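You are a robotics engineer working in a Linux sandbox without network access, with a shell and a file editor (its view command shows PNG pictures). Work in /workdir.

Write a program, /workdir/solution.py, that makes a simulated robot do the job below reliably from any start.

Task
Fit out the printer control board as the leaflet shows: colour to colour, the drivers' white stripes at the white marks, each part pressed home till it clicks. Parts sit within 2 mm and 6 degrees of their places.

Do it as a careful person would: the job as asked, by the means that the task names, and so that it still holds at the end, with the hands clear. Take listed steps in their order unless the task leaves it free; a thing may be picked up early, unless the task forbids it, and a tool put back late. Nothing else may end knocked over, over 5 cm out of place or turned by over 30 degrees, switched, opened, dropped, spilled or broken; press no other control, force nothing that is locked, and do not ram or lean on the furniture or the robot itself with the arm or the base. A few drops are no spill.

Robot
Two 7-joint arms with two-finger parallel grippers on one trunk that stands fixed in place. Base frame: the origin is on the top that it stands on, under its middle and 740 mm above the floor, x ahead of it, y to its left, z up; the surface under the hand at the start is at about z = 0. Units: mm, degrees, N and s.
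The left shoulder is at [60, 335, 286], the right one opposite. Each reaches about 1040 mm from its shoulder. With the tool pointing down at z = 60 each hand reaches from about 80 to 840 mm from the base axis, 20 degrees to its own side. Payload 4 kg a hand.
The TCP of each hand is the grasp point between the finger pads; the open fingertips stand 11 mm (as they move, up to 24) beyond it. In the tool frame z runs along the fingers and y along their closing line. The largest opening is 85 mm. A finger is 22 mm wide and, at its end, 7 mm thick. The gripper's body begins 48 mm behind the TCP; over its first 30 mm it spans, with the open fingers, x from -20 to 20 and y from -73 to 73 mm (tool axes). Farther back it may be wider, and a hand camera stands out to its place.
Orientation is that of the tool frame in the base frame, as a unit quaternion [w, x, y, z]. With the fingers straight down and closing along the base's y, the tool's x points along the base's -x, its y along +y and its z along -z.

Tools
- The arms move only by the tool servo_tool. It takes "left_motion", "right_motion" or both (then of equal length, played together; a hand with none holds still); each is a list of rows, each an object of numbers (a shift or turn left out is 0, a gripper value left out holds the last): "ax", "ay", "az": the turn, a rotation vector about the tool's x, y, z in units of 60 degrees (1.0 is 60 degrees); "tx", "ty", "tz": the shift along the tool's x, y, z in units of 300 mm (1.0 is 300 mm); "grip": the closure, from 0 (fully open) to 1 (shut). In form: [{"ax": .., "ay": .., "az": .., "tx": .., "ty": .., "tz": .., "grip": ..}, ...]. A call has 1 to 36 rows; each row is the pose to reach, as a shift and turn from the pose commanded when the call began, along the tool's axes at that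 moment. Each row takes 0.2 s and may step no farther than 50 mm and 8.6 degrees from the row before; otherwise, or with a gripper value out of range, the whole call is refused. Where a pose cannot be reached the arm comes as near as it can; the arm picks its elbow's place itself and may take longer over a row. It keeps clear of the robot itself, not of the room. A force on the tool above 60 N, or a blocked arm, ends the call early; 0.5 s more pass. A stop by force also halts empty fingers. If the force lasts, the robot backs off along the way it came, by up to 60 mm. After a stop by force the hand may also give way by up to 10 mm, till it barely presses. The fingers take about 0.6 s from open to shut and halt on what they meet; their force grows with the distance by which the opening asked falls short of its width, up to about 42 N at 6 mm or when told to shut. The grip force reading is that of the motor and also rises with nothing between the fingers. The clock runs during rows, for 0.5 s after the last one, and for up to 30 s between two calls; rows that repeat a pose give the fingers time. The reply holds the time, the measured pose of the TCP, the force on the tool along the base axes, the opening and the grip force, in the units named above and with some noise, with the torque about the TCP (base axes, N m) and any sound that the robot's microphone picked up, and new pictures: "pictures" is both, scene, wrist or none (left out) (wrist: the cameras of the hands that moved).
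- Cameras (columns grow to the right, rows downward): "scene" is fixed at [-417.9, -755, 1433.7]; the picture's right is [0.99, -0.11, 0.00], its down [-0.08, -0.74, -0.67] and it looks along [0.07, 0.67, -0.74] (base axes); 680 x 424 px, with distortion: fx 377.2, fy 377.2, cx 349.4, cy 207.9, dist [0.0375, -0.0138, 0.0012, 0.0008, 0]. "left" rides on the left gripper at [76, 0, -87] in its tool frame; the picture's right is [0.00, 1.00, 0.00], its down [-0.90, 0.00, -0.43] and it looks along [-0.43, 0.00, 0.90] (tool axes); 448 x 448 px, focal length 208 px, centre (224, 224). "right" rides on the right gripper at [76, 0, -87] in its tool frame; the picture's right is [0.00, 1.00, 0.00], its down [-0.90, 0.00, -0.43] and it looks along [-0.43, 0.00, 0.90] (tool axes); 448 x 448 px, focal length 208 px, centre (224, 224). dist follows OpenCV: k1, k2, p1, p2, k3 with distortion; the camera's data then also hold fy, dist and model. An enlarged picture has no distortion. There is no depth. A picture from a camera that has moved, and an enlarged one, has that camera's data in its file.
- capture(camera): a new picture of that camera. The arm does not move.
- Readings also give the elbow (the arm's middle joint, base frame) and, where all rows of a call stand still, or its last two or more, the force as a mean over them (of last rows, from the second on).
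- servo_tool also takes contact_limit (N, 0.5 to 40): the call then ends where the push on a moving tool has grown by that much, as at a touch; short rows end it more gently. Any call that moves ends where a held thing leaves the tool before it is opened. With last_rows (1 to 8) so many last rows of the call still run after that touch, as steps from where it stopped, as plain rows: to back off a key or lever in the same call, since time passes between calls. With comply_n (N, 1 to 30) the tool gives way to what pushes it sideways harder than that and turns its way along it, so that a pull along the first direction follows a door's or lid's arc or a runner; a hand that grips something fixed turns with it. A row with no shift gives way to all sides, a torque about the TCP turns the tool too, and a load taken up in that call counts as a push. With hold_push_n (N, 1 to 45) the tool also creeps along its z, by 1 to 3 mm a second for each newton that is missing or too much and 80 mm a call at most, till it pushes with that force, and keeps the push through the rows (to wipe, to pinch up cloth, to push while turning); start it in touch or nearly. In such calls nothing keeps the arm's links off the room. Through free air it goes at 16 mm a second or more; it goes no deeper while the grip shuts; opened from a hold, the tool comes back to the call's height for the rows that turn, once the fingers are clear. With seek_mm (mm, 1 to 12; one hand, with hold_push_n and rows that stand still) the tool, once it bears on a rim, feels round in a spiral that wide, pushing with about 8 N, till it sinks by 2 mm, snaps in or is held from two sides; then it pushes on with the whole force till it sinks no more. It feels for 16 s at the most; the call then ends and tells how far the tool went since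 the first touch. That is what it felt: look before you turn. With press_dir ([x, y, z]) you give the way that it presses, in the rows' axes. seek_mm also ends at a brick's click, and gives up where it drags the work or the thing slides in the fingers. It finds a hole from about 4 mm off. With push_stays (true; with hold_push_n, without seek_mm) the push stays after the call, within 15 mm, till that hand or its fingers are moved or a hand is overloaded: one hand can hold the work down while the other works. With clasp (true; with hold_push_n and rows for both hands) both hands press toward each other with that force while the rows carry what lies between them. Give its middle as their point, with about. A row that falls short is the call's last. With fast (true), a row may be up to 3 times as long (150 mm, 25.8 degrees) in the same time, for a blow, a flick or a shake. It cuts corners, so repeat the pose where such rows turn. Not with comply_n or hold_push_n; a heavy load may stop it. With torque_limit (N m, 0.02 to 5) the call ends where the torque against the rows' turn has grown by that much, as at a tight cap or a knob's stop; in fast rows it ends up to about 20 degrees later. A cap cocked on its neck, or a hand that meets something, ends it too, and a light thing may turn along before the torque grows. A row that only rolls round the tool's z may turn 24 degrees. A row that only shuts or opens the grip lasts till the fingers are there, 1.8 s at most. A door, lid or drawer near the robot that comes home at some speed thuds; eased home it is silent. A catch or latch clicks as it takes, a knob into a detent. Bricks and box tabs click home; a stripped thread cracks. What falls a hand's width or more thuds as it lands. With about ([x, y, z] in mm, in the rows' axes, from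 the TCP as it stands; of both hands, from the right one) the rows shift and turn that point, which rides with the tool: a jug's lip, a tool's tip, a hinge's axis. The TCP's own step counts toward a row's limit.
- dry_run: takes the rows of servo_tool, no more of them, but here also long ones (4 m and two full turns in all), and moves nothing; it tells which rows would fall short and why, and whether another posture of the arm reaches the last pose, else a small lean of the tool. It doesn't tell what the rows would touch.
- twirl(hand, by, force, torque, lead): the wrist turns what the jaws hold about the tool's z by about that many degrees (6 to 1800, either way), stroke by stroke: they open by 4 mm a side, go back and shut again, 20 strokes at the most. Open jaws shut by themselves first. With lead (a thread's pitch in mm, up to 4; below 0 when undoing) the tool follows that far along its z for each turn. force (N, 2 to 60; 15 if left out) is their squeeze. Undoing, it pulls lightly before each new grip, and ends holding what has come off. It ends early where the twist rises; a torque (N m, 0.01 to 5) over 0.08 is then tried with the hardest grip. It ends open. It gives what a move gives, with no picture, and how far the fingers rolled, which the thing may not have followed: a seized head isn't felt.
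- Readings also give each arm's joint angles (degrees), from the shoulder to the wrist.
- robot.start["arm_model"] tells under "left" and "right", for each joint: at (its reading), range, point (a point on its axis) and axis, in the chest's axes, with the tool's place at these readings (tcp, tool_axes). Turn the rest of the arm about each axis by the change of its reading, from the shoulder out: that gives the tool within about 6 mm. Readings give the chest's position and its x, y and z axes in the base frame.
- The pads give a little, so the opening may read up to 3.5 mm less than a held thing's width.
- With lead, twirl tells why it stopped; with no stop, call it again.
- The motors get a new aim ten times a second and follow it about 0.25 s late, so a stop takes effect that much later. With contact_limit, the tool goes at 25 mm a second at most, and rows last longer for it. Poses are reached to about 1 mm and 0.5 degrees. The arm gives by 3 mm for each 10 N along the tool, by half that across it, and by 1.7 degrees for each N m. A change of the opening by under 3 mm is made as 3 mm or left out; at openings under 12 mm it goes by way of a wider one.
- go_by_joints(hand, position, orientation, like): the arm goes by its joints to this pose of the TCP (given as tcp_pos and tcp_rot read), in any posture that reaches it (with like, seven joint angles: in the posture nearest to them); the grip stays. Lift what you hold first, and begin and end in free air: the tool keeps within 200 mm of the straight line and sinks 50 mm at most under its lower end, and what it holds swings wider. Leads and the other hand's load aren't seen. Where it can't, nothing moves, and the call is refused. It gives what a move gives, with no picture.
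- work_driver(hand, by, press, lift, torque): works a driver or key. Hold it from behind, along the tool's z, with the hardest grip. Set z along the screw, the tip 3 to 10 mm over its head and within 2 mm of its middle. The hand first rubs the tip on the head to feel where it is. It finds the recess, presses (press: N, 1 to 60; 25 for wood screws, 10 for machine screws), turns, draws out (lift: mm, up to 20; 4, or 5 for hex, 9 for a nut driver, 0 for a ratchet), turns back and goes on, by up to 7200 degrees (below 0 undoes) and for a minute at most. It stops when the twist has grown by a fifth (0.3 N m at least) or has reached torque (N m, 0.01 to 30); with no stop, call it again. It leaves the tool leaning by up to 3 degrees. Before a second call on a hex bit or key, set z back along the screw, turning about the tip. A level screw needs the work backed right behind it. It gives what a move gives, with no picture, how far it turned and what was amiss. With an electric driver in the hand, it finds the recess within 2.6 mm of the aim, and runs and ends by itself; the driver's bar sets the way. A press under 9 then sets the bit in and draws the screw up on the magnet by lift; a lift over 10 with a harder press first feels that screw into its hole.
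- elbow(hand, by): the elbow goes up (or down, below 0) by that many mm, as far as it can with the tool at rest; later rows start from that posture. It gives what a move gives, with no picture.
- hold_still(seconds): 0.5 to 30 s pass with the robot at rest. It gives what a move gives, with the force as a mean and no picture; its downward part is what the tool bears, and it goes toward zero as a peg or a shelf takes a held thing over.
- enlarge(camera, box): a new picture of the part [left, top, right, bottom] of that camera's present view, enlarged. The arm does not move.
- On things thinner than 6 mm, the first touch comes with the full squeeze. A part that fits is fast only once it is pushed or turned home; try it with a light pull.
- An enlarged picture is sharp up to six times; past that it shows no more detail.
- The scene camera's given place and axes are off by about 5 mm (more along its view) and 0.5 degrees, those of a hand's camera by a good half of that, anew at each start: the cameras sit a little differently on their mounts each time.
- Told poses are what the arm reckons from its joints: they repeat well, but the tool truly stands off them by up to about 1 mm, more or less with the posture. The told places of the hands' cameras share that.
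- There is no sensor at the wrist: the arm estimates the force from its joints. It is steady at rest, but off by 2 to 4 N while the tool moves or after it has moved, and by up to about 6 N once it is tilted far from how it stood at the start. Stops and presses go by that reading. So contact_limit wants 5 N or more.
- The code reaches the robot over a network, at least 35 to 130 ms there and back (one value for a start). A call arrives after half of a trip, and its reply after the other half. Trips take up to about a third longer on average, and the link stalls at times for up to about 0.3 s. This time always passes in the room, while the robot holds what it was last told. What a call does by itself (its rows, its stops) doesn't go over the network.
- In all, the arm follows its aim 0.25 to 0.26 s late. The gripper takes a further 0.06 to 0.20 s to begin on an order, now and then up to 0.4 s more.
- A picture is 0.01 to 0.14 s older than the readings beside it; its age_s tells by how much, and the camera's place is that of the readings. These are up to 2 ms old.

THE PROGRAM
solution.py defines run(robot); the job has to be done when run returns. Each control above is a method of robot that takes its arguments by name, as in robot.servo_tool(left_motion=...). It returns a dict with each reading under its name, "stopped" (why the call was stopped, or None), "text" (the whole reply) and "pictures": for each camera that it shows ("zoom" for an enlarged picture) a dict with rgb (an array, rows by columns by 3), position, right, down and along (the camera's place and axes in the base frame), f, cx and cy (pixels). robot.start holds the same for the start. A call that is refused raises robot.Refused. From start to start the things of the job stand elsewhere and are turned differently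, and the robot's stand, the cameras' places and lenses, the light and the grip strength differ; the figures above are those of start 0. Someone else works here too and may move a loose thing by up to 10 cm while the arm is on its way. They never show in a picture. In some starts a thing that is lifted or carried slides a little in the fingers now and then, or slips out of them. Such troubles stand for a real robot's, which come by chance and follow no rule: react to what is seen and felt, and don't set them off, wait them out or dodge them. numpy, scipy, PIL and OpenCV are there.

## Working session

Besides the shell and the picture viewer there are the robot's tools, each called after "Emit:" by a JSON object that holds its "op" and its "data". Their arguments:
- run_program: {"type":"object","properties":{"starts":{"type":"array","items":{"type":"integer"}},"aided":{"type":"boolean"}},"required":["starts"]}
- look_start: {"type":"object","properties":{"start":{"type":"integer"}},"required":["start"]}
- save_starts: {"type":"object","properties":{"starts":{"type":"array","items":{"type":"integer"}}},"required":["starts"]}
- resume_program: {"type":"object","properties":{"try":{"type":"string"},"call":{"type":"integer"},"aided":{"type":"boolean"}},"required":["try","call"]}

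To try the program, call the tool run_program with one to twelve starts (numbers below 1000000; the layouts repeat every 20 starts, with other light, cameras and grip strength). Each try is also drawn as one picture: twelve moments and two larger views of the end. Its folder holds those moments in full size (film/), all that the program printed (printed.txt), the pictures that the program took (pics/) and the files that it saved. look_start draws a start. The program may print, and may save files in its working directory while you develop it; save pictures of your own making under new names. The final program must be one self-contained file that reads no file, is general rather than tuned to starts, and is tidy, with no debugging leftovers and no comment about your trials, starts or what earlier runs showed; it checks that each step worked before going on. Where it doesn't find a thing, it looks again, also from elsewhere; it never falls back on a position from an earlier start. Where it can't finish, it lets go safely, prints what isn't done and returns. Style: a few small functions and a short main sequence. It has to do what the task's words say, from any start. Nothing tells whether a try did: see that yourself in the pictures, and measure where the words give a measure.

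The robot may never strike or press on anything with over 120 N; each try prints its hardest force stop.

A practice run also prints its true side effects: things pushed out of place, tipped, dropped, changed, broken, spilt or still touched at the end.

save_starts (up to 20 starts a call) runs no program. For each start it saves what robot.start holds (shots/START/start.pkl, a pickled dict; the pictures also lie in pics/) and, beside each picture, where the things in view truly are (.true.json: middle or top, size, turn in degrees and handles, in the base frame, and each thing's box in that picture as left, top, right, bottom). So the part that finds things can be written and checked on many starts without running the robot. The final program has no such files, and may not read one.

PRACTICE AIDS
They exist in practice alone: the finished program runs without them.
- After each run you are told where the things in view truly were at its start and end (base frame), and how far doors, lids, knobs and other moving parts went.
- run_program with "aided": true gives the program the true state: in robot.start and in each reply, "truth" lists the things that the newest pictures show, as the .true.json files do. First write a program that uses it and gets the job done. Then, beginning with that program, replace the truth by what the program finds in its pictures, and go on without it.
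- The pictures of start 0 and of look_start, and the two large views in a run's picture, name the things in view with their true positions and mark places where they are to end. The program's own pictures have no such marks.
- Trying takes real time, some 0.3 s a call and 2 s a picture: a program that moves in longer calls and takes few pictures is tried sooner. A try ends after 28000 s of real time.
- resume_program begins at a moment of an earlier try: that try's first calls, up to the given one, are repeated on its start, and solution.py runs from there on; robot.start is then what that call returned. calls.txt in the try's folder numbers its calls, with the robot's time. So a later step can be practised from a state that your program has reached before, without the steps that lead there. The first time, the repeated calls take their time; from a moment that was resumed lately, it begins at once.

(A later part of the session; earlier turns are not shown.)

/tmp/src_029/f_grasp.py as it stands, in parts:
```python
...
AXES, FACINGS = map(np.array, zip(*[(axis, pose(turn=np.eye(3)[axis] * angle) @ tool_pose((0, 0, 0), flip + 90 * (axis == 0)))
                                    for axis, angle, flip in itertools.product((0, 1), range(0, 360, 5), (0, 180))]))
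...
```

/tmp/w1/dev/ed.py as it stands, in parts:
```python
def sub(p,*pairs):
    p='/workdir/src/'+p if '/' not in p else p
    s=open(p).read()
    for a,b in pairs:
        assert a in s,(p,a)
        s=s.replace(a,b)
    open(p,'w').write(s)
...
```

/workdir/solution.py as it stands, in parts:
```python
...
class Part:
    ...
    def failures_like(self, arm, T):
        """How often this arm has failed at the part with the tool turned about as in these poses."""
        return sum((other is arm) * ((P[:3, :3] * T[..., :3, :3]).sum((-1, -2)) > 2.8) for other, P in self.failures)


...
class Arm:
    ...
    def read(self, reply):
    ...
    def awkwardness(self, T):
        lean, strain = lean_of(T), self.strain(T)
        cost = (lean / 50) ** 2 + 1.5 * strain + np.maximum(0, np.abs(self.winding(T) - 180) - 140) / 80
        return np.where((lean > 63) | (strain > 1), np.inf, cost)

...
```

```bash
cd /workdir && cat src/e_arm.py src/f_grasp.py
```

```text
# ---------------------------------------------------------------- arms

DOWN = pose(turn=(0, 180, 0))
MOUNT = pose((76.35, 0, -87), (0, -25.5, 0)) @ pose(turn=(0, 0, 90))
TABLE_CLEAR = 68


class Setback(Exception):
    """A step did not work; the caller looks again and retries."""


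def tool_pose(at, yaw, lean=(0, 0, 0)):
    """The tool pointing down, leaned (about y: above 0 lifts the camera), then turned about the vertical."""
    return pose(at, (0, 0, yaw)) @ pose(turn=lean) @ DOWN


def yaw_of(T):
    """The turn of tool poses about the vertical."""
    return np.degrees(np.arctan2(-T[..., 1, 0] - T[..., 0, 1], T[..., 1, 1] - T[..., 0, 0]))


def lean_of(T):
    return np.degrees(np.arccos(np.clip(-T[..., 2, 2], -1, 1)))


def tip_length(width):
    """How far the fingertips stand beyond the TCP."""
    return np.interp(width, [0, 12, 17, 25, 34, 51, 68, 85], [24.1, 24.5, 24.4, 24, 23.2, 20.8, 16.8, 11])


def hand_boxes(width):
    """The hand as boxes in the tool frame; the first four are the fingers."""
    t, w = tip_length(width), width / 2
    boxes = []
    for s in (-1, 1):
        boxes += [[(-11, s * w, t - 38), (11, s * (w + 7), t)], [(-8, s * (w + 7), t - 44), (8, s * (w + 14), t - 6)]]
    for s in (-1, 1):
        boxes += [[(-16, s * w, t - 58), (16, s * (w + 28), t - 39)], [(-19, s * w / 2, t - 76), (19, s * (w + 42), t - 58)]]
    boxes += [[(-20, -73, -110), (20, 73, -48)], [(-55, -40, -150), (40, 40, -86)], [(40, -16, -130), (102, 16, -83)],
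              [(40, -46, -185), (85, 46, -135)], [(-48, -48, -360), (48, 48, -150)]]
    return np.sort(np.array(boxes, float), axis=1)


def clearance(boxes, T, bodies, shifts=np.zeros((1, 3))):
    """For each shift of the boxes at pose T, their least gap (below 0: overlap) to the bodies, up to 10 mm."""
    least = np.full(len(shifts), 10.0)
    mid, half = boxes.mean(1), (boxes[:, 1] - boxes[:, 0]) / 2
    for others, B in bodies:
        rel = inv(B) @ T
        A = rel[:3, :3].T
        crossed = (A[:, None, [1, 2, 0]] * np.eye(3)[:, [2, 0, 1]] - A[:, None, [2, 0, 1]] * np.eye(3)[:, [1, 2, 0]]).reshape(9, 3)
        axes = unit(np.vstack([np.eye(3), A, crossed[np.linalg.norm(crossed, axis=1) > 0.05]])).T
        apart = (apply(rel, mid) @ axes)[:, None] - others.mean(1) @ axes
        span = (half @ np.abs(A @ axes))[:, None] + (others[:, 1] - others[:, 0]) / 2 @ np.abs(axes)
        moves = shifts @ B[:3, :3] @ axes
        near = (np.abs(apart) - span - np.abs(moves).max(0)).max(2) < 10
        if near.any():
            least = np.minimum(least, (np.abs(apart[near] + moves[:, None]) - span[near]).max(2).min(1))
    return least


def between(stations, step, turn):
    """Poses along stations given as (x, y, z, yaw, lean vector), at most step and turn apart."""
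    poses = []
    for a, b in zip(stations, stations[1:]):
        d = b - a
        count = int(np.ceil(max(np.linalg.norm(d[:3]) / step, np.linalg.norm(d[3:]) / turn, 1e-6)))
        poses += [tool_pose(s[:3], s[3], s[4:]) for s in a + d * np.arange(1, count + 1)[:, None] / count]
    return poses


def station(T):
    return np.r_[T[:3, 3], yaw_of(T), turn_of(pose(turn=(0, 0, -yaw_of(T))) @ T @ DOWN)]


class Arm:
    """One arm with its hand and camera."""

    def __init__(self, robot, side, scenery):
        self.robot, self.side, self.scenery = robot, side, scenery
        start = robot.start
        points = np.array(start["arm_model"][side]["point"]) + start["chest position"]
        self.shoulder = points[1]
        self.upper, self.fore = np.linalg.norm(points[3] - points[1]), np.linalg.norm(points[5] - points[3])
        self.hand = np.linalg.norm(np.array(start["arm_model"][side]["tcp"]) + start["chest position"] - points[5])
        self.mirror = 1 if start["arm_model"][side]["axis"][0][2] > 0 else -1
        self.columns = [(self.shoulder[:2], 190), (self.shoulder[:2] * [1, -1], 190), (np.array(start["chest position"][:2]), 130)]
        self.grasp = self.held = None  # what the hand holds, and its pose in the tool's frame
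        self.parked = False
        self.clicks = 0  # parts heard to snap in, less those heard to pop out
        self.read(start)
        self.aim = self.home = self.tool
        self.mount = MOUNT
        self.lens = start["pictures"][side]
        self.white = table_white(self.lens["rgb"])

    def read(self, reply):
        w, x, y, z = reply[self.side + "_tcp_rot"]
        self.tool = pose(reply[self.side + "_tcp_pos"], Rotation.from_quat([x, y, z, w]).as_rotvec(degrees=True))
        self.width = reply[self.side + "_grip_width"]
        self.force = np.array(reply[self.side + "_wrist_force"])
        self.joints = np.array(reply[self.side + "_joint angles"])
        self.elbow = np.array(reply[self.side + "_elbow"])
        self.reply = reply
        self.clicks += sum(1 if sound == "snap" else -1 for sound in re.findall(r"snap|\bpop", str(reply.get("heard", ""))))

    def rows(self, poses):
        rows, last = [], np.zeros(3)
        for T in poses:
            step = inv(self.aim) @ T
            turn = turn_of(step)
            turn = min((turn, turn - 360 * unit(turn)), key=lambda option: np.linalg.norm(option - last))
            rows.append(dict(zip(("tx", "ty", "tz", "ax", "ay", "az"), map(float, np.r_[step[:3, 3] / 300, turn / 60]))))
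            last = turn
        return rows

    def send(self, poses, opening=None, **options):
        rows = self.rows(poses)
        if opening is not None:
            rows = [dict(row, grip=float(np.clip(1 - opening / 85, 0, 1))) for row in rows]
        self.read(self.robot.servo_tool(**{self.side + "_motion": rows}, **options))
        self.aim = self.tool if self.reply["stopped"] else poses[-1]

    def play(self, poses, opening=None, **options):
        """Run the tool through these poses in free air; True if nothing stopped it."""
        for i in range(0, len(poses), 20):
            length = gap(self.aim, poses[i:i + 20][-1])[0]
            self.send(poses[i:i + 20], opening, **options)
            distance, angle = gap(self.aim, self.tool)
            error = np.r_[(self.tool - self.aim)[:3, 3], turn_of(self.tool @ inv(self.aim))]
            self.aim = nudged(self.aim, error if distance > 1 or angle > 1 else error / 4, self.aim[:3, 3])
            if self.reply["stopped"] or distance > 3 + 0.012 * length or angle > 2:
                return False
        return True

    def move(self, T, step=40.0, settle=0, **options):
        """Go straight to a pose near by."""
        a, b = station(self.aim), station(T)
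        b[3] = a[3] + wrap(b[3] - a[3])
        return self.play(between([a, b], step, 8) + [T] * settle, **options)

    def grip(self, opening):
        self.send([self.aim], opening)

    def check_hold(self):
        if self.width < max(self.grasp.width - 6, 1):
            part, self.grasp = self.grasp.part, None
            part.lose(self.tool[:3, 3])
            raise Setback(f"the {part.name} slipped out")

    def boxes(self):
        """The hand and what it holds."""
        if not self.grasp:
            return hand_boxes(self.width)
        points = apply(self.held, corners(self.grasp.part.shape.boxes))
        return np.concatenate([hand_boxes(self.grasp.width), [[points.min(0), points.max(0)]]])

    def wrist(self, T):
        """From the shoulder to the wrist."""
        return T[..., :3, 3] - self.hand * T[..., :3, 2] - self.shoulder

    def highest_elbow(self, T):
        d, ahead = np.linalg.norm(self.wrist(T), axis=-1, keepdims=True), unit(self.wrist(T))
        along = (d * d + self.upper ** 2 - self.fore ** 2) / (2 * d)
        return along * ahead + np.sqrt(np.maximum(self.upper ** 2 - along ** 2, 0)) * unit(UP - ahead[..., 2:] * ahead)

    def strain(self, T):
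        """0 where the arm reaches these poses with ease, 1 and more where it cannot."""
        d = np.linalg.norm(self.wrist(T), axis=-1)
        bend = np.degrees(np.arccos(np.clip((unit(self.wrist(T) - self.highest_elbow(T)) * T[..., :3, 2]).sum(-1), -1, 1)))
        crowding = [room - slim - np.linalg.norm(T[..., :2, :] @ (x, 0, z, 1) - column, axis=-1) for column, room in self.columns
                    for x, z, slim in ((0, 0, 35), (0, -150, 0), (0, -300, 0), (60, -110, 0))]
        return np.max([0 * d, (300 - d) / 45, (d - 660) / 55, (bend - 90) / 22, np.max(crowding, axis=0) / 60], axis=0)

    def winding(self, T):
        """The tool's yaw from the arm's own heading; the last joint allows about 0 to 360 degrees of it."""
        return (yaw_of(T) - np.degrees(np.arctan2(self.wrist(T)[..., 1], self.wrist(T)[..., 0]))) % 360

    def awkwardness(self, T):
        lean, strain = lean_of(T), self.strain(T)
        cost = (lean / 50) ** 2 + 1.5 * strain + np.maximum(0, np.abs(self.winding(T) - 180) - 140) / 80
        return np.where((lean > 63) | (strain > 1), np.inf, cost)

    def shortfall(self, poses):
        """Why the arm could not run through these poses, or None."""
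        return self.robot.dry_run(**{self.side + "_motion": self.rows(poses[:36])}).get(self.side + " hand would fall short")

    def reaches(self, T):
        why = self.shortfall([T])
        return not why or "another posture of the arm reaches" in why

    def over(self, T, extra=0):
        """The pose T, raised till the hand and its load are higher than all on the trays and the board."""
        return shifted(T, max(0, TABLE_CLEAR + extra - apply(T, corners(self.boxes()))[:, 2].min()) * UP)

    def routes(self, T, bodies):
        """Ways to T that rise over the things on the table, cross and come down."""
        a, b = station(self.aim), station(T)
        short = wrap(b[3] - a[3])
        wound = self.mirror * self.joints[6] - wrap(self.winding(self.aim) + short - self.winding(T))
        turns = sorted((short, short - np.sign(short) * 360), key=lambda turn: max(abs(wound + turn), 172))
        for extra, upright, turn in itertools.product((0, 70, 150), (False, True), turns):
            b[3] = a[3] + turn
            a2, b2 = a.copy(), b.copy()
            a2[2], b2[2] = self.over(self.aim, extra)[2, 3], self.over(T, extra)[2, 3]
            a3, b3 = (s * [1, 1, 1, 1, 0, 0, 0] for s in (a2, b2))
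            cross = [a2, a3, b3, b2] if upright else [a2, b2]
            if all(clearance(self.boxes(), P, bodies)[0] > 8 for P in between(cross, 40, 15)):
                yield [a] + cross + [b.copy()]

    def travel(self, T, bodies, opening=None):
        """Go to T without touching the bodies, from a posture with the elbow well up."""
        if self.parked or (self.elbow - self.shoulder - self.highest_elbow(self.tool))[2] < -110:
            self.change_posture(T)
        for fresh in (False, True):
            for stations in itertools.islice(self.routes(T, bodies), 8):
                if not self.shortfall(between(stations, 150, 35)):
                    if self.play(between(stations, 42, 8) + [T], opening=opening) and (gap(T, self.tool)[0] < 1 or self.move(T)):
                        return
                    raise Setback(f"the {self.side} arm was stopped on its way")
            if not fresh:
                self.change_posture(T)
        raise Setback(f"the {self.side} arm finds no way")

    def heading(self, T):
        x, y, _ = T[:3, 3] - self.shoulder
        return np.degrees(np.arctan2(y, x))

    def swing(self, heading, distance, height, winding):
        """High over the table, go by the joints into the plain elbow-up posture; True if that worked."""
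        lift = max(0, 230 - self.aim[2, 3])
        self.move(shifted(self.aim, lift * UP) @ pose(turn=(0, 0, self.mirror * self.joints[6] * lift / 1000)))
        goal = tool_pose(apply(pose((*self.shoulder[:2], 0), (0, 0, heading)), (distance, 0, height)), heading + winding)
        like = [self.mirror * heading, 20, 0, 95, 0, 65, self.mirror * np.clip(winding - 180, -170, 170)]
        x, y, z, w = Rotation.from_matrix(goal[:3, :3]).as_quat().tolist()
        try:
            self.read(self.robot.go_by_joints(hand=self.side, position=goal[:3, 3].tolist(), orientation=[w, x, y, z],
                                              like=np.array(like).tolist()))
        except self.robot.Refused:
            return False
        self.aim, self.parked = self.tool, False
        return not self.reply["stopped"]

    def change_posture(self, T):
        self.swing(self.heading(T), np.clip(np.linalg.norm((T[:3, 3] - self.shoulder)[:2]), 330, 480), 260, self.winding(T))

    def park(self, bodies):
        """Wait high up near the own shoulder, a little outward of where the hand stood at the start."""
        heading = self.heading(self.home) + 40 * np.sign(self.shoulder[1])
        at = apply(pose((*self.shoulder[:2], 0), (0, 0, heading)), (250, 0, 450))
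        if np.linalg.norm(at - self.tool[:3, 3]) > 20 and not self.swing(heading, 250, 450, 180):
            self.travel(tool_pose(at, heading + 180), bodies)
        self.parked = True

    def viewpoint(self, target, distance, yaw, lean=0, above=10):
        """The tool pose that shows the target from that distance, so many degrees above the picture's middle."""
        T = tool_pose((0, 0, 0), yaw, (0, lean, 0))
        a = np.radians(above)
        return shifted(T, target - apply(T @ self.mount, distance * np.array([0, -np.sin(a), np.cos(a)])))

    def view(self, picture):
        """A view from the present pose; the picture's axes tell the tool's turn more finely than the readings."""
        axes = Rotation.from_matrix(np.array([picture[k] for k in ("right", "down", "along")]).T).as_matrix()
        self.tool = self.tool.copy()
        self.tool[:3, :3] = axes @ MOUNT[:3, :3].T
        return View(picture, self.tool @ self.mount, self.white, [(self.boxes()[:9], self.tool)] + self.scenery)

    def wide(self):
        return self.view(self.robot.capture(camera=self.side)["pictures"][self.side])

    def zoom(self, target, radius):
        """An enlarged picture of a ball around the target."""
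        x, y, z = apply(inv(self.tool @ self.mount), target)
        size = np.array(np.shape(self.lens["rgb"])[1::-1])
        half = np.clip(self.lens["f"] * radius * np.linalg.norm([x, y, z]) / z ** 2, size[0] / 12, size.min() / 2.05)
        u, v = np.clip(self.lens["f"] * np.array([x, y]) / z + [self.lens["cx"], self.lens["cy"]], half, size - half)
        box = [float(b) for b in (u - half, v - half, u + half, v + half)]
        return self.view(self.robot.enlarge(camera=self.side, box=box)["pictures"]["zoom"])



# ---------------------------------------------------------------- choosing a grasp

# the ways in which a hand can face a part: the part's axis along which it closes, and the tool's turn in the part's frame
AXES, FACINGS = map(np.array, zip(*[(axis, pose(turn=np.eye(3)[axis] * angle) @ tool_pose((0, 0, 0), flip + 90 * (axis == 0)))
                                    for axis, angle, flip in itertools.product((0, 1), range(0, 360, 5), (0, 180))]))


class Grasp:
    """How an arm holds a part (G: the tool in the part's frame) from a start pose to a goal: its seat, or a place to rest."""

    def __init__(self, arm, part, facing, start, goal, final, bodies):
        """Choose where the pads lie on the part, so that they hold much of it and touch nothing else."""
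        self.arm, self.part, self.facing, self.start, self.goal, self.final = arm, part, facing, start, goal, final
        self.axis, R = AXES[facing], FACINGS[facing]
        self.width = np.ptp(part.body[:, self.axis])
        self.spare = max(0, part.travel - 3.5) * final  # the fingers may have to let go so much too early
        spots, worth = pad_spots(part, facing)

        def gaps(T, margin):
            return clearance(hand_sweep(self.width, self.width + 2 * margin), T @ R, bodies, spots @ T[:3, :3].T)

        options, near_goal = [], gaps(shifted(goal, self.spare * UP), 2.5)
        worth = worth + 0.15 * ((gaps(goal, 2.5) if self.spare else near_goal) > 0.4)
        for margin, price in ((5, 0), (2, 0.15)):
            at_start = gaps(start, margin)
            total = worth - price + 0.04 * (np.minimum(at_start, 2.5) + np.minimum(near_goal, 2.5))
            total[np.minimum(at_start, near_goal) < 0.2] = -np.inf
            options.append((total.max(), np.argmax(total), margin, at_start[np.argmax(total)]))
        total, k, margin, room = max(options)
        self.G, self.opening, self.touch = shifted(R, spots[k]), self.width + 2 * margin, room < 1
        self.cost = 3 * (1.35 - total)


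@functools.lru_cache(maxsize=300)
def pad_spots(part, facing):
    """Places of the TCP in the part's frame, and from 0 to 1 how well the pads hold the part from each."""
    axis, R = AXES[facing], FACINGS[facing][:3, :3]
    beyond = max(0, 4.1 - np.ptp(part.body[:, 2])) * UP  # the pads are to reach past a thin body
    middle, size = part.body.mean(0) + np.sign(R[2, 2].round(3)) * beyond / 2, np.ptp(part.body, axis=0) + beyond
    face = np.insert(np.mgrid[-11:12:2, -11:12:2].reshape(2, -1).T / 24, axis, 0, axis=1) * size
    x, _, z = (face @ R).T
    pad_end, area = tip_length(size[axis]) - 1.5, size.prod() / size[axis]
    u, v = np.mgrid[-14:14.1:1, pad_end - z.min() - 15:pad_end - z.min():0.4].reshape(2, -1)
    held = area * (np.clip(11 - np.abs(x + u[:, None]), 0, 1) * np.clip(pad_end + 0.3 - z - v[:, None], 0, 1)).mean(1)
    worth = np.sqrt(np.minimum(held / min(area, 120), 1)) - 0.012 * np.abs(u) - (held < 8)
    return (middle - np.c_[u, 0 * u, v] @ R.T)[held > 3.5], worth[held > 3.5]


def hand_sweep(width, opening):
    """The room that the hand takes between two openings, with a margin round all but the fingers."""
    a, b = hand_boxes(width), hand_boxes(opening)
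    boxes = np.stack([np.minimum(a[:, 0], b[:, 0]), np.maximum(a[:, 1], b[:, 1])], 1)
    boxes[4:] += [[-3], [3]]
    return boxes


def camera_slant(T):
    """How far from straight down the hand's camera looks at the fingertips."""
    return np.degrees(np.arccos(np.clip(-T[..., 2, :3] @ unit((0, 0, 22) - MOUNT[:3, 3]), -1, 1)))


def grasp_options(arms, part, start, goals, purpose, floor=0):
    """(least cost, effort, arm, facing, goal, final) for all ways that suit the arms, the most promising first."""
    options, tools = [], shifted(FACINGS, part.body.mean(0)) @ pose((0, 0, -20))
    for arm in arms:
        effort = arm.awkwardness(start @ tools) + 0.2 * arm.parked + np.where(np.isin(AXES, part.axes), 0.4 * (AXES != part.axes[0]), np.inf)
        effort += part.failures_like(arm, start @ tools) + 5 * (purpose == "holder")
        for goal in goals:
            both = effort + arm.awkwardness(goal @ tools) + (purpose != "rest") * (np.maximum(0, camera_slant(goal @ tools) - 36) / 25) ** 2
            options += [((both + floor)[k], both[k], arm, k, goal, purpose == "seat") for k in np.flatnonzero(both + floor < np.inf)]
    return sorted(options, key=lambda option: option[0])


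def ways_on(bench, part, start, floor=0):
    """The options from this pose to the seat and, dearer, into a holder that sets the part upright."""
    holders = [T for T in bench.holders(part) if start[2, 2] < 0.9
               and clearance(part.shape.boxes, shifted(T, (part.travel + 2) * UP), bench.bodies(part))[0] > 1]
    options = grasp_options(bench.arms, part, start, bench.seats(part), "seat", floor)
    return sorted(options + grasp_options(bench.arms, part, start, holders, "holder", floor), key=lambda option: option[0])


def best_grasp(options, part, start, bodies, limit=np.inf):
    """The cheapest grasp that costs less than the limit, or None."""
    best = None
    for least, effort, arm, facing, goal, final in options:
        if least >= limit:
            break
        grasp = Grasp(arm, part, facing, start, goal, final, bodies)
        grasp.cost += effort
        if grasp.cost < limit:
            best, limit = grasp, grasp.cost
    return best


def least_costs(part, T, bodies):
    """For each facing, what a grasp costs at the least for the part's lying there."""
    usable = (lean_of(T @ FACINGS) < 63) & np.isin(AXES, part.axes)
    return np.array([Grasp(None, part, k, T, T, False, bodies).cost - 0.1 if usable[k] else np.inf for k in range(len(AXES))])


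def room_at(bodies, points, floor):
    """How far each point lies from all that stands higher than the floor."""
    gaps = []
    for boxes, T in bodies:
        tall, local = boxes[apply(T, corners(boxes))[:, 2].reshape(-1, 8).max(1) > floor], apply(inv(T), points)[:, None]
        gaps.append(np.linalg.norm(local - np.clip(local, tall[:, 0], tall[:, 1]), axis=2))
    return np.hstack(gaps).min(1)


def free_spots(bench, part):
    """On each tray, two places that lie far from all else."""
    spots = []
    for _, T in bench.trays:
        grid = apply(T, [(x, y, 8) for x in range(-65, 66, 10) for y in range(-90, 91, 10)])
        room = room_at(bench.bodies(part) + bench.barred, grid, 9)
        for _ in range(2):
            spots.append(grid[np.argmax(np.minimum(room, 45) - 0.05 * np.linalg.norm(grid - T[:3, 3], axis=1))])
            room[np.linalg.norm(grid - spots[-1], axis=1) < 80] = 0
    return spots


def resting_places(bench, part):
    """Poses in which the part would lie free on a tray, firm or about to settle, each with its least costs."""
    bodies, spots = bench.bodies(part), free_spots(bench, part)
    for rest in part.layings:
        lying = rest @ pose(-part.middle)
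        lying = shifted(lying, -apply(lying, corners(part.shape.boxes))[:, 2].min() * UP)
        floor = least_costs(part, lying, [TABLE])
        for spot, yaw in itertools.product(spots, range(0, 360, 30)):
            if clearance(part.shape.boxes, pose(spot + 3 * UP, (0, 0, yaw)) @ lying, bodies)[0] > 2.5:
                yield pose(spot, (0, 0, yaw)) @ lying, floor


def plan(bench, part):
    """The best grasp, if any: straight to the seat, or else to a resting place from which the part is easier to fit."""
    bodies = bench.bodies(part)
    best = best_grasp(ways_on(bench, part, part.T), part, part.T, bodies)
    limit = best.cost - 1.5 if best and not part.doubtful else np.inf
    if limit < 2:
        return best
    here, legs = least_costs(part, part.T, bodies), []
    for T, floor in resting_places(bench, part):
        there, onward = grasp_options(bench.arms, part, part.T, [T], "rest", np.maximum(here, floor)), ways_on(bench, part, T, floor)
        unsolved = 13 - 2 * T[2, 2] + 2 * bench.chance.random()  # chance varies the places that are tried
        legs += [(there, onward, onward[0][0] if onward else unsolved, unsolved, T)] if there else []
    for there, onward, least, unsolved, T in sorted(legs, key=lambda leg: leg[0][0][0] + leg[2])[:40]:
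        first = best_grasp(there, part, part.T, bodies, limit - least)
        second = first and best_grasp(onward, part, T, bodies, limit - first.cost)
        if first and first.cost + (second.cost if second else unsolved) < limit:
            best, limit = first, first.cost + (second.cost if second else unsolved)
    return best


def fingertip_poses(point):
    """Tool poses, upright or leaning, that set the lowest of the shut fingertips on this point."""
    for yaw, lean in itertools.product(range(0, 360, 30), (0, -15, 15, -30, 30)):
        yield tool_pose(point, yaw, (0, lean, 0)) @ pose((11 * np.sign(lean), 0, -tip_length(0)))


def presses(bench, part):
    """(arm, tool pose in the board's frame) for pressing on the part in its seat, the handiest first."""
    def effort(option):
        arm, T = option[0], bench.board @ option[1]
        cramped = clearance(hand_boxes(0), T, bench.bodies(part))[0] < 1.5
        return arm.awkwardness(T) + part.failures_like(arm, T) + arm.parked + lean_of(T) / 8 + gap(T, arm.tool)[1] / 200 + 9 * cramped

    return sorted(itertools.product(bench.arms, fingertip_poses(apply(part.seat, part.top * UP))), key=effort)


def drags(bench, part):
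    """(arm, tool pose on top of the part, shift) for straight, free ways to more room, the best first."""
    bodies, heights = bench.bodies(part), apply(part.T, corners(part.shape.boxes))[:, 2]
    middle, options = apply(part.T, part.body.mean(0)), []
    hands = [(arm.awkwardness(T), arm, T) for arm in bench.arms for T in fingertip_poses((*middle[:2], heights.max()))]
    for heading in range(0, 360, 15):
        ahead = apply(pose(turn=(0, 0, heading)), (1, 0, 0))
        steps = np.arange(4, 73, 4)[:, None] * ahead
        free = clearance(part.shape.boxes, shifted(part.T, UP), bodies, steps) > 0
        borne = clearance(np.zeros((1, 2, 3)), pose((*middle[:2], heights.min() - 2)), bodies, steps + 12 * ahead) < 0
        room = np.minimum(room_at(bodies, middle + steps, heights.min() + 1), 35) * np.cumprod(free & borne)
        k = np.argmax(room)
        price = min(least_costs(part, shifted(part.T, steps[k]), bodies).min(), 6) + k / 30 - room[k] / 8
        options += [(price + effort + offset / 6, arm, shifted(T, offset * ahead), steps[:k + 1])
                    for effort, arm, T in hands for offset in (0, 3, 6) if room[k] and effort < np.inf]
    for _, arm, T, steps in sorted(options, key=lambda option: option[0])[:2000]:
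        if arm.strain(shifted(T, steps[-1])) < 1 and clearance(hand_boxes(0), T, bodies, np.vstack([0 * UP, steps])).min() > 1:
            yield arm, T, steps[-1]
```

```bash
cd /workdir && cat > /tmp/e1.py <<'EOF'
exec(open('/workdir/dev/ed.py').read())
sub('f_grasp.py',("""        effort = arm.awkwardness(start @ tools) + 0.2 * arm.parked + np.where(np.isin(AXES, part.axes), 0.4 * (AXES != part.axes[0]), np.inf)
        effort += part.failures_like(arm, start @ tools) + 5 * (purpose == "holder")
""","""        effort = arm.awkwardness(start @ tools) + np.where(np.isin(AXES, part.axes), 0.4 * (AXES != part.axes[0]), np.inf)
        effort += part.failures_like(arm, start @ tools) + 0.2 * arm.parked + 5 * (purpose == "holder")
"""))
EOF
python3 /tmp/e1.py && ./build.sh dev/dbg.py dev/dbg2.py dev/dbg3.py && md5sum solution.py && awk 'length>140' src/*.py | wc -l
```

```text
8be3711c1f87b5055e85a7754c848aca  solution.py
0
```

Emit:
{"op": "run_program", "data": {"starts": [1011,1016,81,82,83,87], "aided": true}}

```text
start 1011: the program ran to its end; ended at 1019 s after 815 calls; force stops 0; side effects: none; picture: runs/030_start1011/film.png
truly, at the start (base frame, mm): printer control board middle [270.0, 36.0, 25.0], turned 26.0 degrees; yellow stepper driver middle [283.0, 215.0, 13.0], turned -90.0 degrees; red heat sink middle [375.0, 334.0, 14.0], turned 146.0 degrees; green heat sink middle [376.0, 273.0, 14.0], turned -50.0 degrees; yellow heat sink middle [363.0, 216.0, 14.0], turned -135.0 degrees; red fuse middle [203.0, -176.0, 11.0], turned -158.0 degrees; blue fuse middle [300.0, -272.0, 11.0], turned -106.0 degrees; green terminal block middle [319.0, -168.0, 15.0], turned 71.0 degrees; orange terminal block middle [254.0,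 -164.0, 15.0], turned -140.0 degrees; radio module middle [288.0, -231.0, 17.0], turned -93.0 degrees; fan bridge middle [368.0, -195.0, 14.0], turned -93.0 degrees; control board leaflet middle [578.0, -41.0, 133.0], turned -88.0 degrees; fuse parts board middle [308.0, -192.0, 8.0], turned -93.0 degrees; driver parts board middle [308.0, 255.0, 8.0], turned -90.0 degrees; teal t-shirt middle [225.0, 577.0, 44.0], its own corners (two of the hem, then the upper outer ends) [[234.0, 483.0, 4.0], [206.0, 587.0, 2.0], [354.0, 496.0, 12.0], [166.0, 508.0, 1.0]], the middle of its top edge [258.0, 687.0, 5.0], 12% lying open
truly, at the end (base frame, mm): printer control board middle [270.0, 36.0, 25.0], turned 26.0 degrees; yellow stepper driver middle [295.0, 80.0, 22.0], turned 26.0 degrees; red fuse middle [287.0, 11.0, 27.0], turned -154.0 degrees; blue fuse middle [311.0, 22.0, 26.0], turned 26.0 degrees; green terminal block middle [226.0, -19.0, 26.0], turned 26.0 degrees; orange terminal block middle [259.0, -3.0, 26.0], turned 26.0 degrees; radio module middle [341.0, 37.0, 24.0], turned -151.0 degrees; fan bridge middle [258.0, 61.0, 47.0], turned -154.0 degrees; teal t-shirt middle [225.0, 577.0, 44.0], its own corners (two of the hem, then the upper outer ends) [[234.0, 483.0, 4.0], [206.0, 587.0, 2.0], [354.0, 496.0, 12.0], [166.0, 508.0, 1.0]], the middle of its top edge [258.0, 687.0, 5.0], 12% lying open
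setbacks 1 refused 0 snaps 14 gave up 0 END t 1018.9 real 1545

start 1016: the program ran to its end; ended at 1135 s after 847 calls; force stops 0; side effects: none; picture: runs/030_start1016/film.png
truly, at the start (base frame, mm): printer control board middle [284.0, -274.0, 25.0], turned -97.0 degrees; red stepper driver middle [241.0, 24.0, 13.0], turned -102.0 degrees; green stepper driver middle [225.0, -54.0, 13.0], turned -102.0 degrees; blue stepper driver middle [290.0, 14.0, 13.0], turned -102.0 degrees; yellow stepper driver middle [274.0, -64.0, 13.0], turned -102.0 degrees; red heat sink middle [355.0, -63.0, 14.0], turned -43.0 degrees; green heat sink middle [361.0, 28.0, 14.0], turned -150.0 degrees; blue heat sink middle [346.0, -9.0, 14.0], turned 81.0 degrees; yellow heat sink middle [359.0, -120.0, 14.0], turned -121.0 degrees; red fuse middle [261.0, -481.0, 11.0], turned 87.0 degrees; blue fuse middle [324.0, -558.0, 11.0], turned 177.0 degrees; green terminal block middle [233.0, -450.0, 19.0], turned -90.0 degrees; orange terminal block middle [318.0, -431.0, 15.0], turned 64.0 degrees; radio module middle [290.0, -535.0, 17.0], turned -90.0 degrees; fan bridge middle [368.0, -495.0, 14.0], turned -90.0 degrees; fuse parts board middle [308.0, -495.0, 8.0], turned -90.0 degrees
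truly, at the end (base frame, mm): printer control board middle [284.0, -274.0, 25.0], turned -97.0 degrees; yellow stepper driver middle [307.0, -319.0, 22.0], turned -97.0 degrees; yellow heat sink middle [306.0, -319.0, 33.0], turned 83.0 degrees; red fuse middle [254.0, -275.0, 26.0], turned 83.0 degrees; blue fuse middle [250.0, -300.0, 26.0], turned -97.0 degrees; green terminal block middle [262.0, -207.0, 26.0], turned -97.0 degrees; orange terminal block middle [257.0, -243.0, 26.0], turned -97.0 degrees; radio module middle [246.0, -334.0, 24.0], turned 84.0 degrees; fan bridge middle [312.0, -278.0, 47.0], turned 83.0 degrees; teal t-shirt middle [225.0, 277.0, 44.0], its own corners (two of the hem, then the upper outer ends) [[234.0, 183.0, 4.0], [206.0, 287.0, 2.0], [354.0, 196.0, 12.0], [166.0, 208.0, 1.0]], the middle of its top edge [258.0, 387.0, 5.0], 12% lying open
setbacks 0 refused 0 snaps 14 gave up 0 END t 1135.3 real 1585

start 81: the program ran to its end; ended at 1180 s after 830 calls; force stops 0; side effects: none; picture: runs/030_start81/film.png
truly, at the start (base frame, mm): printer control board middle [302.0, -173.0, 25.0], turned -85.0 degrees; red heat sink middle [375.0, 126.0, 14.0], turned 162.0 degrees; green heat sink middle [320.0, 62.0, 14.0], turned -153.0 degrees; blue heat sink middle [395.0, 55.0, 14.0], turned -164.0 degrees; yellow heat sink middle [353.0, 76.0, 14.0], turned -82.0 degrees; blue fuse middle [238.0, -455.0, 19.0], turned -90.0 degrees; orange terminal block middle [254.0, -314.0, 15.0], turned -107.0 degrees; radio module middle [290.0, -435.0, 17.0], turned -90.0 degrees; fan bridge middle [368.0, -395.0, 14.0], turned -90.0 degrees; control board leaflet middle [553.0, -125.0, 133.0], turned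 -86.0 degrees; fuse parts board middle [308.0, -395.0, 8.0], turned -90.0 degrees; driver parts board middle [308.0, 55.0, 8.0], turned -90.0 degrees
truly, at the end (base frame, mm): printer control board middle [302.0, -173.0, 25.0], turned -85.0 degrees; red stepper driver middle [327.0, -129.0, 22.0], turned -85.0 degrees; green stepper driver middle [329.0, -157.0, 22.0], turned -86.0 degrees; blue stepper driver middle [331.0, -185.0, 22.0], turned -86.0 degrees; yellow stepper driver middle [334.0, -213.0, 22.0], turned -85.0 degrees; red heat sink middle [326.0, -129.0, 33.0], turned 5.0 degrees; green heat sink middle [328.0, -157.0, 33.0], turned 94.0 degrees; blue heat sink middle [330.0, -185.0, 33.0], turned 95.0 degrees; yellow heat sink middle [333.0, -213.0, 33.0], turned 94.0 degrees; red fuse middle [273.0, -179.0, 26.0], turned 95.0 degrees; blue fuse middle [274.0, -205.0, 26.0], turned 95.0 degrees; green terminal block middle [267.0, -112.0, 26.0], turned -85.0 degrees; orange terminal block middle [270.0, -147.0, 26.0], turned -85.0 degrees; radio module middle [277.0, -239.0, 24.0], turned 94.0 degrees; fan bridge middle [330.0, -171.0, 47.0], turned -85.0 degrees; teal t-shirt middle [225.0, 377.0, 44.0], its own corners (two of the hem, then the upper outer ends) [[234.0, 283.0, 4.0], [206.0, 387.0, 2.0], [354.0, 296.0, 12.0], [166.0, 308.0, 1.0]], the middle of its top edge [258.0, 487.0, 5.0], 12% lying open
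setbacks 0 refused 0 snaps 14 gave up 0 END t 1179.6 real 1565

start 82: the program ran to its end; ended at 1086 s after 823 calls; force stops 0; side effects: none; picture: runs/030_start82/film.png
truly, at the start (base frame, mm): printer control board middle [323.0, -173.0, 25.0], turned 32.0 degrees; red heat sink middle [344.0, -8.0, 14.0], turned 62.0 degrees; green heat sink middle [352.0, 41.0, 14.0], turned -16.0 degrees; blue heat sink middle [394.0, 30.0, 14.0], turned -128.0 degrees; yellow heat sink middle [347.0, 134.0, 14.0], turned -118.0 degrees; red fuse middle [298.0, -394.0, 11.0], turned 166.0 degrees; blue fuse middle [328.0, -345.0, 11.0], turned -17.0 degrees; green terminal block middle [242.0, -323.0, 15.0], turned -7.0 degrees; orange terminal block middle [242.0, -379.0, 15.0], turned -147.0 degrees; radio module middle [290.0, -435.0, 17.0], turned -90.0 degrees; fan bridge middle [368.0, -395.0, 14.0], turned -90.0 degrees; control board leaflet middle [609.0, -241.0, 133.0], turned -90.0 degrees; fuse parts board middle [308.0, -395.0, 8.0], turned -90.0 degrees; driver parts board middle [312.0, 56.0, 8.0], turned -88.0 degrees
truly, at the end (base frame, mm): printer control board middle [324.0, -173.0, 25.0], turned 32.0 degrees; red stepper driver middle [273.0, -171.0, 22.0], turned 31.0 degrees; green stepper driver middle [297.0, -157.0, 22.0], turned 32.0 degrees; blue stepper driver middle [321.0, -142.0, 22.0], turned 31.0 degrees; yellow stepper driver middle [345.0, -127.0, 22.0], turned 32.0 degrees; red heat sink middle [274.0, -172.0, 33.0], turned -58.0 degrees; green heat sink middle [298.0, -158.0, 33.0], turned -58.0 degrees; blue heat sink middle [322.0, -143.0, 33.0], turned 122.0 degrees; yellow heat sink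 middle [345.0, -128.0, 33.0], turned -148.0 degrees; red fuse middle [343.0, -197.0, 26.0], turned 32.0 degrees; blue fuse middle [365.0, -183.0, 26.0], turned 32.0 degrees; green terminal block middle [285.0, -232.0, 26.0], turned 32.0 degrees; orange terminal block middle [316.0, -213.0, 26.0], turned 32.0 degrees; radio module middle [394.0, -165.0, 24.0], turned -147.0 degrees; fan bridge middle [309.0, -149.0, 47.0], turned 32.0 degrees; teal t-shirt middle [225.0, 377.0, 44.0], its own corners (two of the hem, then the upper outer ends) [[234.0, 283.0, 4.0], [206.0, 387.0, 2.0], [354.0, 296.0, 12.0], [166.0, 308.0, 1.0]], the middle of its top edge [258.0, 487.0, 5.0], 12% lying open
setbacks 2 refused 0 snaps 14 gave up 0 END t 1085.7 real 1575

start 83: the program ran to its end; ended at 1133 s after 880 calls; force stops 0; side effects: none; picture: runs/030_start83/film.png
truly, at the start (base frame, mm): printer control board middle [264.0, -210.0, 25.0], turned -92.0 degrees; red stepper driver middle [224.0, 50.0, 13.0], turned -91.0 degrees; green stepper driver middle [223.0, -30.0, 13.0], turned -91.0 degrees; blue stepper driver middle [274.0, 49.0, 13.0], turned -91.0 degrees; yellow stepper driver middle [273.0, -31.0, 13.0], turned -91.0 degrees; red heat sink middle [269.0, 83.0, 14.0], turned -136.0 degrees; green heat sink middle [324.0, 43.0, 14.0], turned 7.0 degrees; blue heat sink middle [371.0, 3.0, 14.0], turned -82.0 degrees; yellow heat sink middle [387.0, -48.0, 14.0], turned -17.0 degrees; red fuse middle [212.0, -449.0, 11.0], turned -128.0 degrees; blue fuse middle [321.0, -482.0, 11.0], turned -142.0 degrees; green terminal block middle [228.0, -341.0, 10.0], turned -179.0 degrees; orange terminal block middle [281.0, -368.0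, 15.0], turned -76.0 degrees; radio module middle [290.0, -485.0, 17.0], turned -90.0 degrees; fan bridge middle [382.0, -501.0, 14.0], turned -85.0 degrees; driver parts board middle [298.0, 9.0, 8.0], turned -91.0 degrees
truly, at the end (base frame, mm): printer control board middle [263.0, -212.0, 25.0], turned -93.0 degrees; yellow stepper driver middle [289.0, -255.0, 22.0], turned -93.0 degrees; red fuse middle [232.0, -214.0, 26.0], turned 87.0 degrees; blue fuse middle [231.0, -240.0, 26.0], turned -93.0 degrees; green terminal block middle [236.0, -146.0, 26.0], turned -93.0 degrees; orange terminal block middle [235.0, -182.0, 26.0], turned -93.0 degrees; radio module middle [230.0, -274.0, 25.0], turned -92.0 degrees; fan bridge middle [291.0, -213.0, 47.0], turned -93.0 degrees; teal t-shirt middle [225.0, 327.0, 44.0], its own corners (two of the hem, then the upper outer ends) [[234.0, 233.0, 4.0], [206.0, 337.0, 2.0], [354.0, 246.0, 12.0], [166.0, 258.0, 1.0]], the middle of its top edge [258.0, 437.0, 5.0], 12% lying open
truly, parts that move: brown flat box right back ear turns from 90 (shut) to 0 (open) degrees: 0 at the start, 0 to 0 on the way, 0 at the end; brown flat box right side turns from 90 (shut) to 0 (open) degrees: 0 at the start, 0 to 0 on the way, 0 at the end; brown flat box right lid wing turns from 90 (shut) to 0 (open) degrees: 0 at the start, 0 to 0 on the way, 0 at the end; brown flat box right front ear turns from 90 (shut) to 0 (open) degrees: -0 at the start, -0 to -0 on the way, -0 at the end
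setbacks 1 refused 0 snaps 14 gave up 0 END t 1132.7 real 1601

start 87: the program ran to its end; ended at 1523 s after 1098 calls; force stops 0; side effects: none; picture: runs/030_start87/film.png
truly, at the start (base frame, mm): printer control board middle [284.0, -281.0, 25.0], turned -171.0 degrees; red stepper driver middle [228.0, -4.0, 13.0], turned -87.0 degrees; green stepper driver middle [232.0, -84.0, 13.0], turned -87.0 degrees; blue stepper driver middle [277.0, -1.0, 13.0], turned -87.0 degrees; yellow stepper driver middle [282.0, -81.0, 13.0], turned -87.0 degrees; red heat sink middle [379.0, -96.0, 14.0], turned 110.0 degrees; green heat sink middle [263.0, 33.0, 14.0], turned -31.0 degrees; blue heat sink middle [342.0, -36.0, 14.0], turned -27.0 degrees; yellow heat sink middle [323.0, -86.0, 14.0], turned -99.0 degrees; red fuse middle [207.0, -491.0, 11.0], turned 156.0 degrees; blue fuse middle [238.0, -555.0, 19.0], turned -90.0 degrees; green terminal block middle [302.0, -470.0, 15.0], turned -153.0 degrees; orange terminal block middle [202.0, -440.0, 15.0], turned 162.0 degrees; radio module middle [295.0, -555.0, 15.0], turned 124.0 degrees; fan bridge middle [383.0, -571.0, 14.0], turned 89.0 degrees; fuse parts board middle [308.0, -495.0, 8.0], turned -90.0 degrees
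truly, at the end (base frame, mm): printer control board middle [284.0, -281.0, 25.0], turned -171.0 degrees; red stepper driver middle [330.0, -302.0, 22.0], turned -171.0 degrees; green stepper driver middle [302.0, -306.0, 22.0], turned -170.0 degrees; blue stepper driver middle [274.0, -311.0, 22.0], turned -171.0 degrees; yellow stepper driver middle [247.0, -316.0, 22.0], turned -171.0 degrees; red heat sink middle [330.0, -301.0, 33.0], turned 102.0 degrees; green heat sink middle [302.0, -305.0, 33.0], turned 9.0 degrees; blue heat sink middle [274.0, -310.0, 33.0], turned -80.0 degrees; yellow heat sink middle [247.0, -315.0, 33.0], turned -80.0 degrees; red fuse middle [275.0, -252.0, 27.0], turned 9.0 degrees; blue fuse middle [249.0, -256.0, 26.0], turned 9.0 degrees; green terminal block middle [342.0, -241.0, 26.0], turned -171.0 degrees; orange terminal block middle [306.0, -247.0, 26.0], turned 9.0 degrees; radio module middle [216.0, -262.0, 24.0], turned -171.0 degrees; fan bridge middle [288.0, -309.0, 47.0], turned -170.0 degrees; teal t-shirt middle [225.0, 277.0, 44.0], its own corners (two of the hem, then the upper outer ends) [[234.0, 183.0, 4.0], [206.0, 287.0, 2.0], [354.0, 196.0, 12.0], [166.0, 208.0, 1.0]], the middle of its top edge [258.0, 387.0, 5.0], 12% lying open
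setbacks 7 refused 0 snaps 14 gave up 0 END t 1522.6 real 2068
```

```bash
cd /workdir; grep "SETBACK\|GAVE\|STOPPED\|HANG\|pop\|DRAGGED\|NO WAY\|STANDS\|MOVED" runs/030_start*/log.txt | cut -c1-220
```

```text
runs/030_start1011/log.txt:    MOVED green terminal block [319.0, -168.0, 14.0] 71.0 90 -> [315.0, -171.0, 14.0] 72.0 90 t 596.3 597.5
runs/030_start1011/log.txt:    MOVED orange terminal block [254.0, -164.0, 14.0] -140.0 90 -> [249.0, -168.0, 14.0] -140.0 90 t 596.3 597.5
runs/030_start1011/log.txt:    MOVED fan bridge [368.0, -195.0, 14.0] -93.0 0 -> [365.0, -196.0, 14.0] -92.0 0 t 596.3 597.5
runs/030_start1011/log.txt:    MOVED fuse parts board [308.0, -192.0, 8.0] -93.0 0 -> [305.0, -194.0, 8.0] -92.0 0 t 596.3 597.5
runs/030_start1011/log.txt:  STANDS True 056_stands tray [0.75 0.27 0.19] points 406
runs/030_start1011/log.txt:    STOPPED stopped in row 3 (left hand): the held thing left the tool; the commanded pose is now the measured one t 955.5
runs/030_start1011/log.txt:SETBACK the teal fan bridge slipped out t 955.5
runs/030_start1011/log.txt:    STOPPED stopped in row 1 (left hand): the held thing left the tool; the commanded pose is now the measured one t 956.2
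runs/030_start1016/log.txt:    MOVED blue fuse [324.0, -558.0, 10.0] 160.0 90 -> [330.0, -557.0, 11.0] 176.0 90 t 709.6 710.8
runs/030_start1016/log.txt:    MOVED green terminal block [233.0, -450.0, 19.0] -90.0 0 -> [238.0, -449.0, 19.0] -90.0 0 t 709.6 710.8
runs/030_start1016/log.txt:    MOVED orange terminal block [318.0, -431.0, 14.0] 64.0 90 -> [323.0, -431.0, 15.0] 64.0 90 t 709.6 710.8
runs/030_start1016/log.txt:    MOVED radio module [290.0, -535.0, 16.0] -90.0 0 -> [294.0, -534.0, 17.0] -90.0 3 t 709.6 710.8
runs/030_start1016/log.txt:    MOVED fan bridge [368.0, -495.0, 14.0] -90.0 0 -> [375.0, -494.0, 14.0] -90.0 0 t 709.6 710.8
runs/030_start1016/log.txt:    MOVED fuse parts board [308.0, -495.0, 8.0] -90.0 0 -> [313.0, -494.0, 8.0] -90.0 0 t 709.6 710.8
runs/030_start1016/log.txt:    MOVED driver parts board [306.0, -30.0, 7.0] -102.0 0 -> [307.0, -26.0, 8.0] -102.0 0 t 830.8 832.5
runs/030_start1016/log.txt:  STANDS True 047_stands tray [0.63 0.3  0.23] points 345
runs/030_start1016/log.txt:  STANDS True 057_stands tray [0.62 0.34 0.18] points 301
runs/030_start81/log.txt:  STANDS True 044_stands tray [0.68 0.27 0.15] points 399
runs/030_start81/log.txt:    MOVED driver parts board [308.0, 55.0, 7.0] -90.0 0 -> [305.0, 53.0, 8.0] -91.0 0 t 856.5 857.8
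runs/030_start81/log.txt:  STANDS True 060_stands tray [0.68 0.28 0.17] points 452
runs/030_start82/log.txt:    STOPPED stopped in row 8 (left hand): the held thing left the tool; the commanded pose is now the measured one t 374.3
runs/030_start82/log.txt:SETBACK the left arm was stopped on its way t 374.3
runs/030_start82/log.txt:SETBACK the yellow driver slipped out t 374.3
runs/030_start82/log.txt:    MOVED driver parts board [312.0, 56.0, 7.0] -88.0 0 -> [312.0, 60.0, 7.0] -88.0 0 t 710.5 712.0
runs/030_start82/log.txt:  STANDS True 059_stands tray [0.69 0.26 0.21] points 477
runs/030_start83/log.txt:SETBACK the right arm was stopped on its way t 616.4
runs/030_start83/log.txt:  STANDS True 058_stands tray [0.73 0.34 0.19] points 149
runs/030_start83/log.txt:    MOVED blue fuse [234.0, -240.0, 26.0] -92.0 1 -> [231.0, -240.0, 26.0] -93.0 1 t 1056.3 1057.2
runs/030_start87/log.txt:    STOPPED stopped in row 5 (right hand): the held thing left the tool; the commanded pose is now the measured one t 443.5
runs/030_start87/log.txt:SETBACK the right arm was stopped on its way t 443.5
runs/030_start87/log.txt:SETBACK the red heatsink slipped out t 443.5
runs/030_start87/log.txt:    MOVED blue heat sink [342.0, -36.0, 14.0] -27.0 0 -> [346.0, -35.0, 14.0] -27.0 0 t 496.0 497.1
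runs/030_start87/log.txt:    MOVED yellow heat sink [323.0, -86.0, 14.0] -99.0 0 -> [327.0, -86.0, 14.0] -99.0 0 t 496.0 497.1
runs/030_start87/log.txt:    MOVED driver parts board [305.0, -40.0, 7.0] -87.0 0 -> [308.0, -40.0, 8.0] -86.0 0 t 496.0 497.1
runs/030_start87/log.txt:SETBACK the green heatsink is not in its place t 651.5
runs/030_start87/log.txt:    MOVED blue fuse [238.0, -555.0, 19.0] -90.0 0 -> [238.0, -552.0, 19.0] -91.0 0 t 963.4 964.6
runs/030_start87/log.txt:    MOVED orange terminal block [202.0, -440.0, 14.0] 162.0 90 -> [204.0, -437.0, 14.0] 161.0 90 t 963.4 964.6
runs/030_start87/log.txt:  STANDS True 055_stands tray [0.74 0.3  0.3 ] points 369
runs/030_start87/log.txt:    STOPPED stopped in row 16 (left hand): the held thing left the tool; the commanded pose is now the measured one t 1239.7
runs/030_start87/log.txt:SETBACK the left arm was stopped on its way t 1239.7
runs/030_start87/log.txt:SETBACK the orange terminal block slipped out t 1239.7
runs/030_start87/log.txt:SETBACK the orange terminal block is not in its place t 1241.6
runs/030_start87/log.txt:  STANDS True 068_stands board [0.72 0.34 0.33] points 508
runs/030_start87/log.txt:SETBACK the orange terminal block is not in its place t 1334.2
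runs/030_start87/log.txt:  STANDS True 076_stands board [0.69 0.36 0.31] points 537
```

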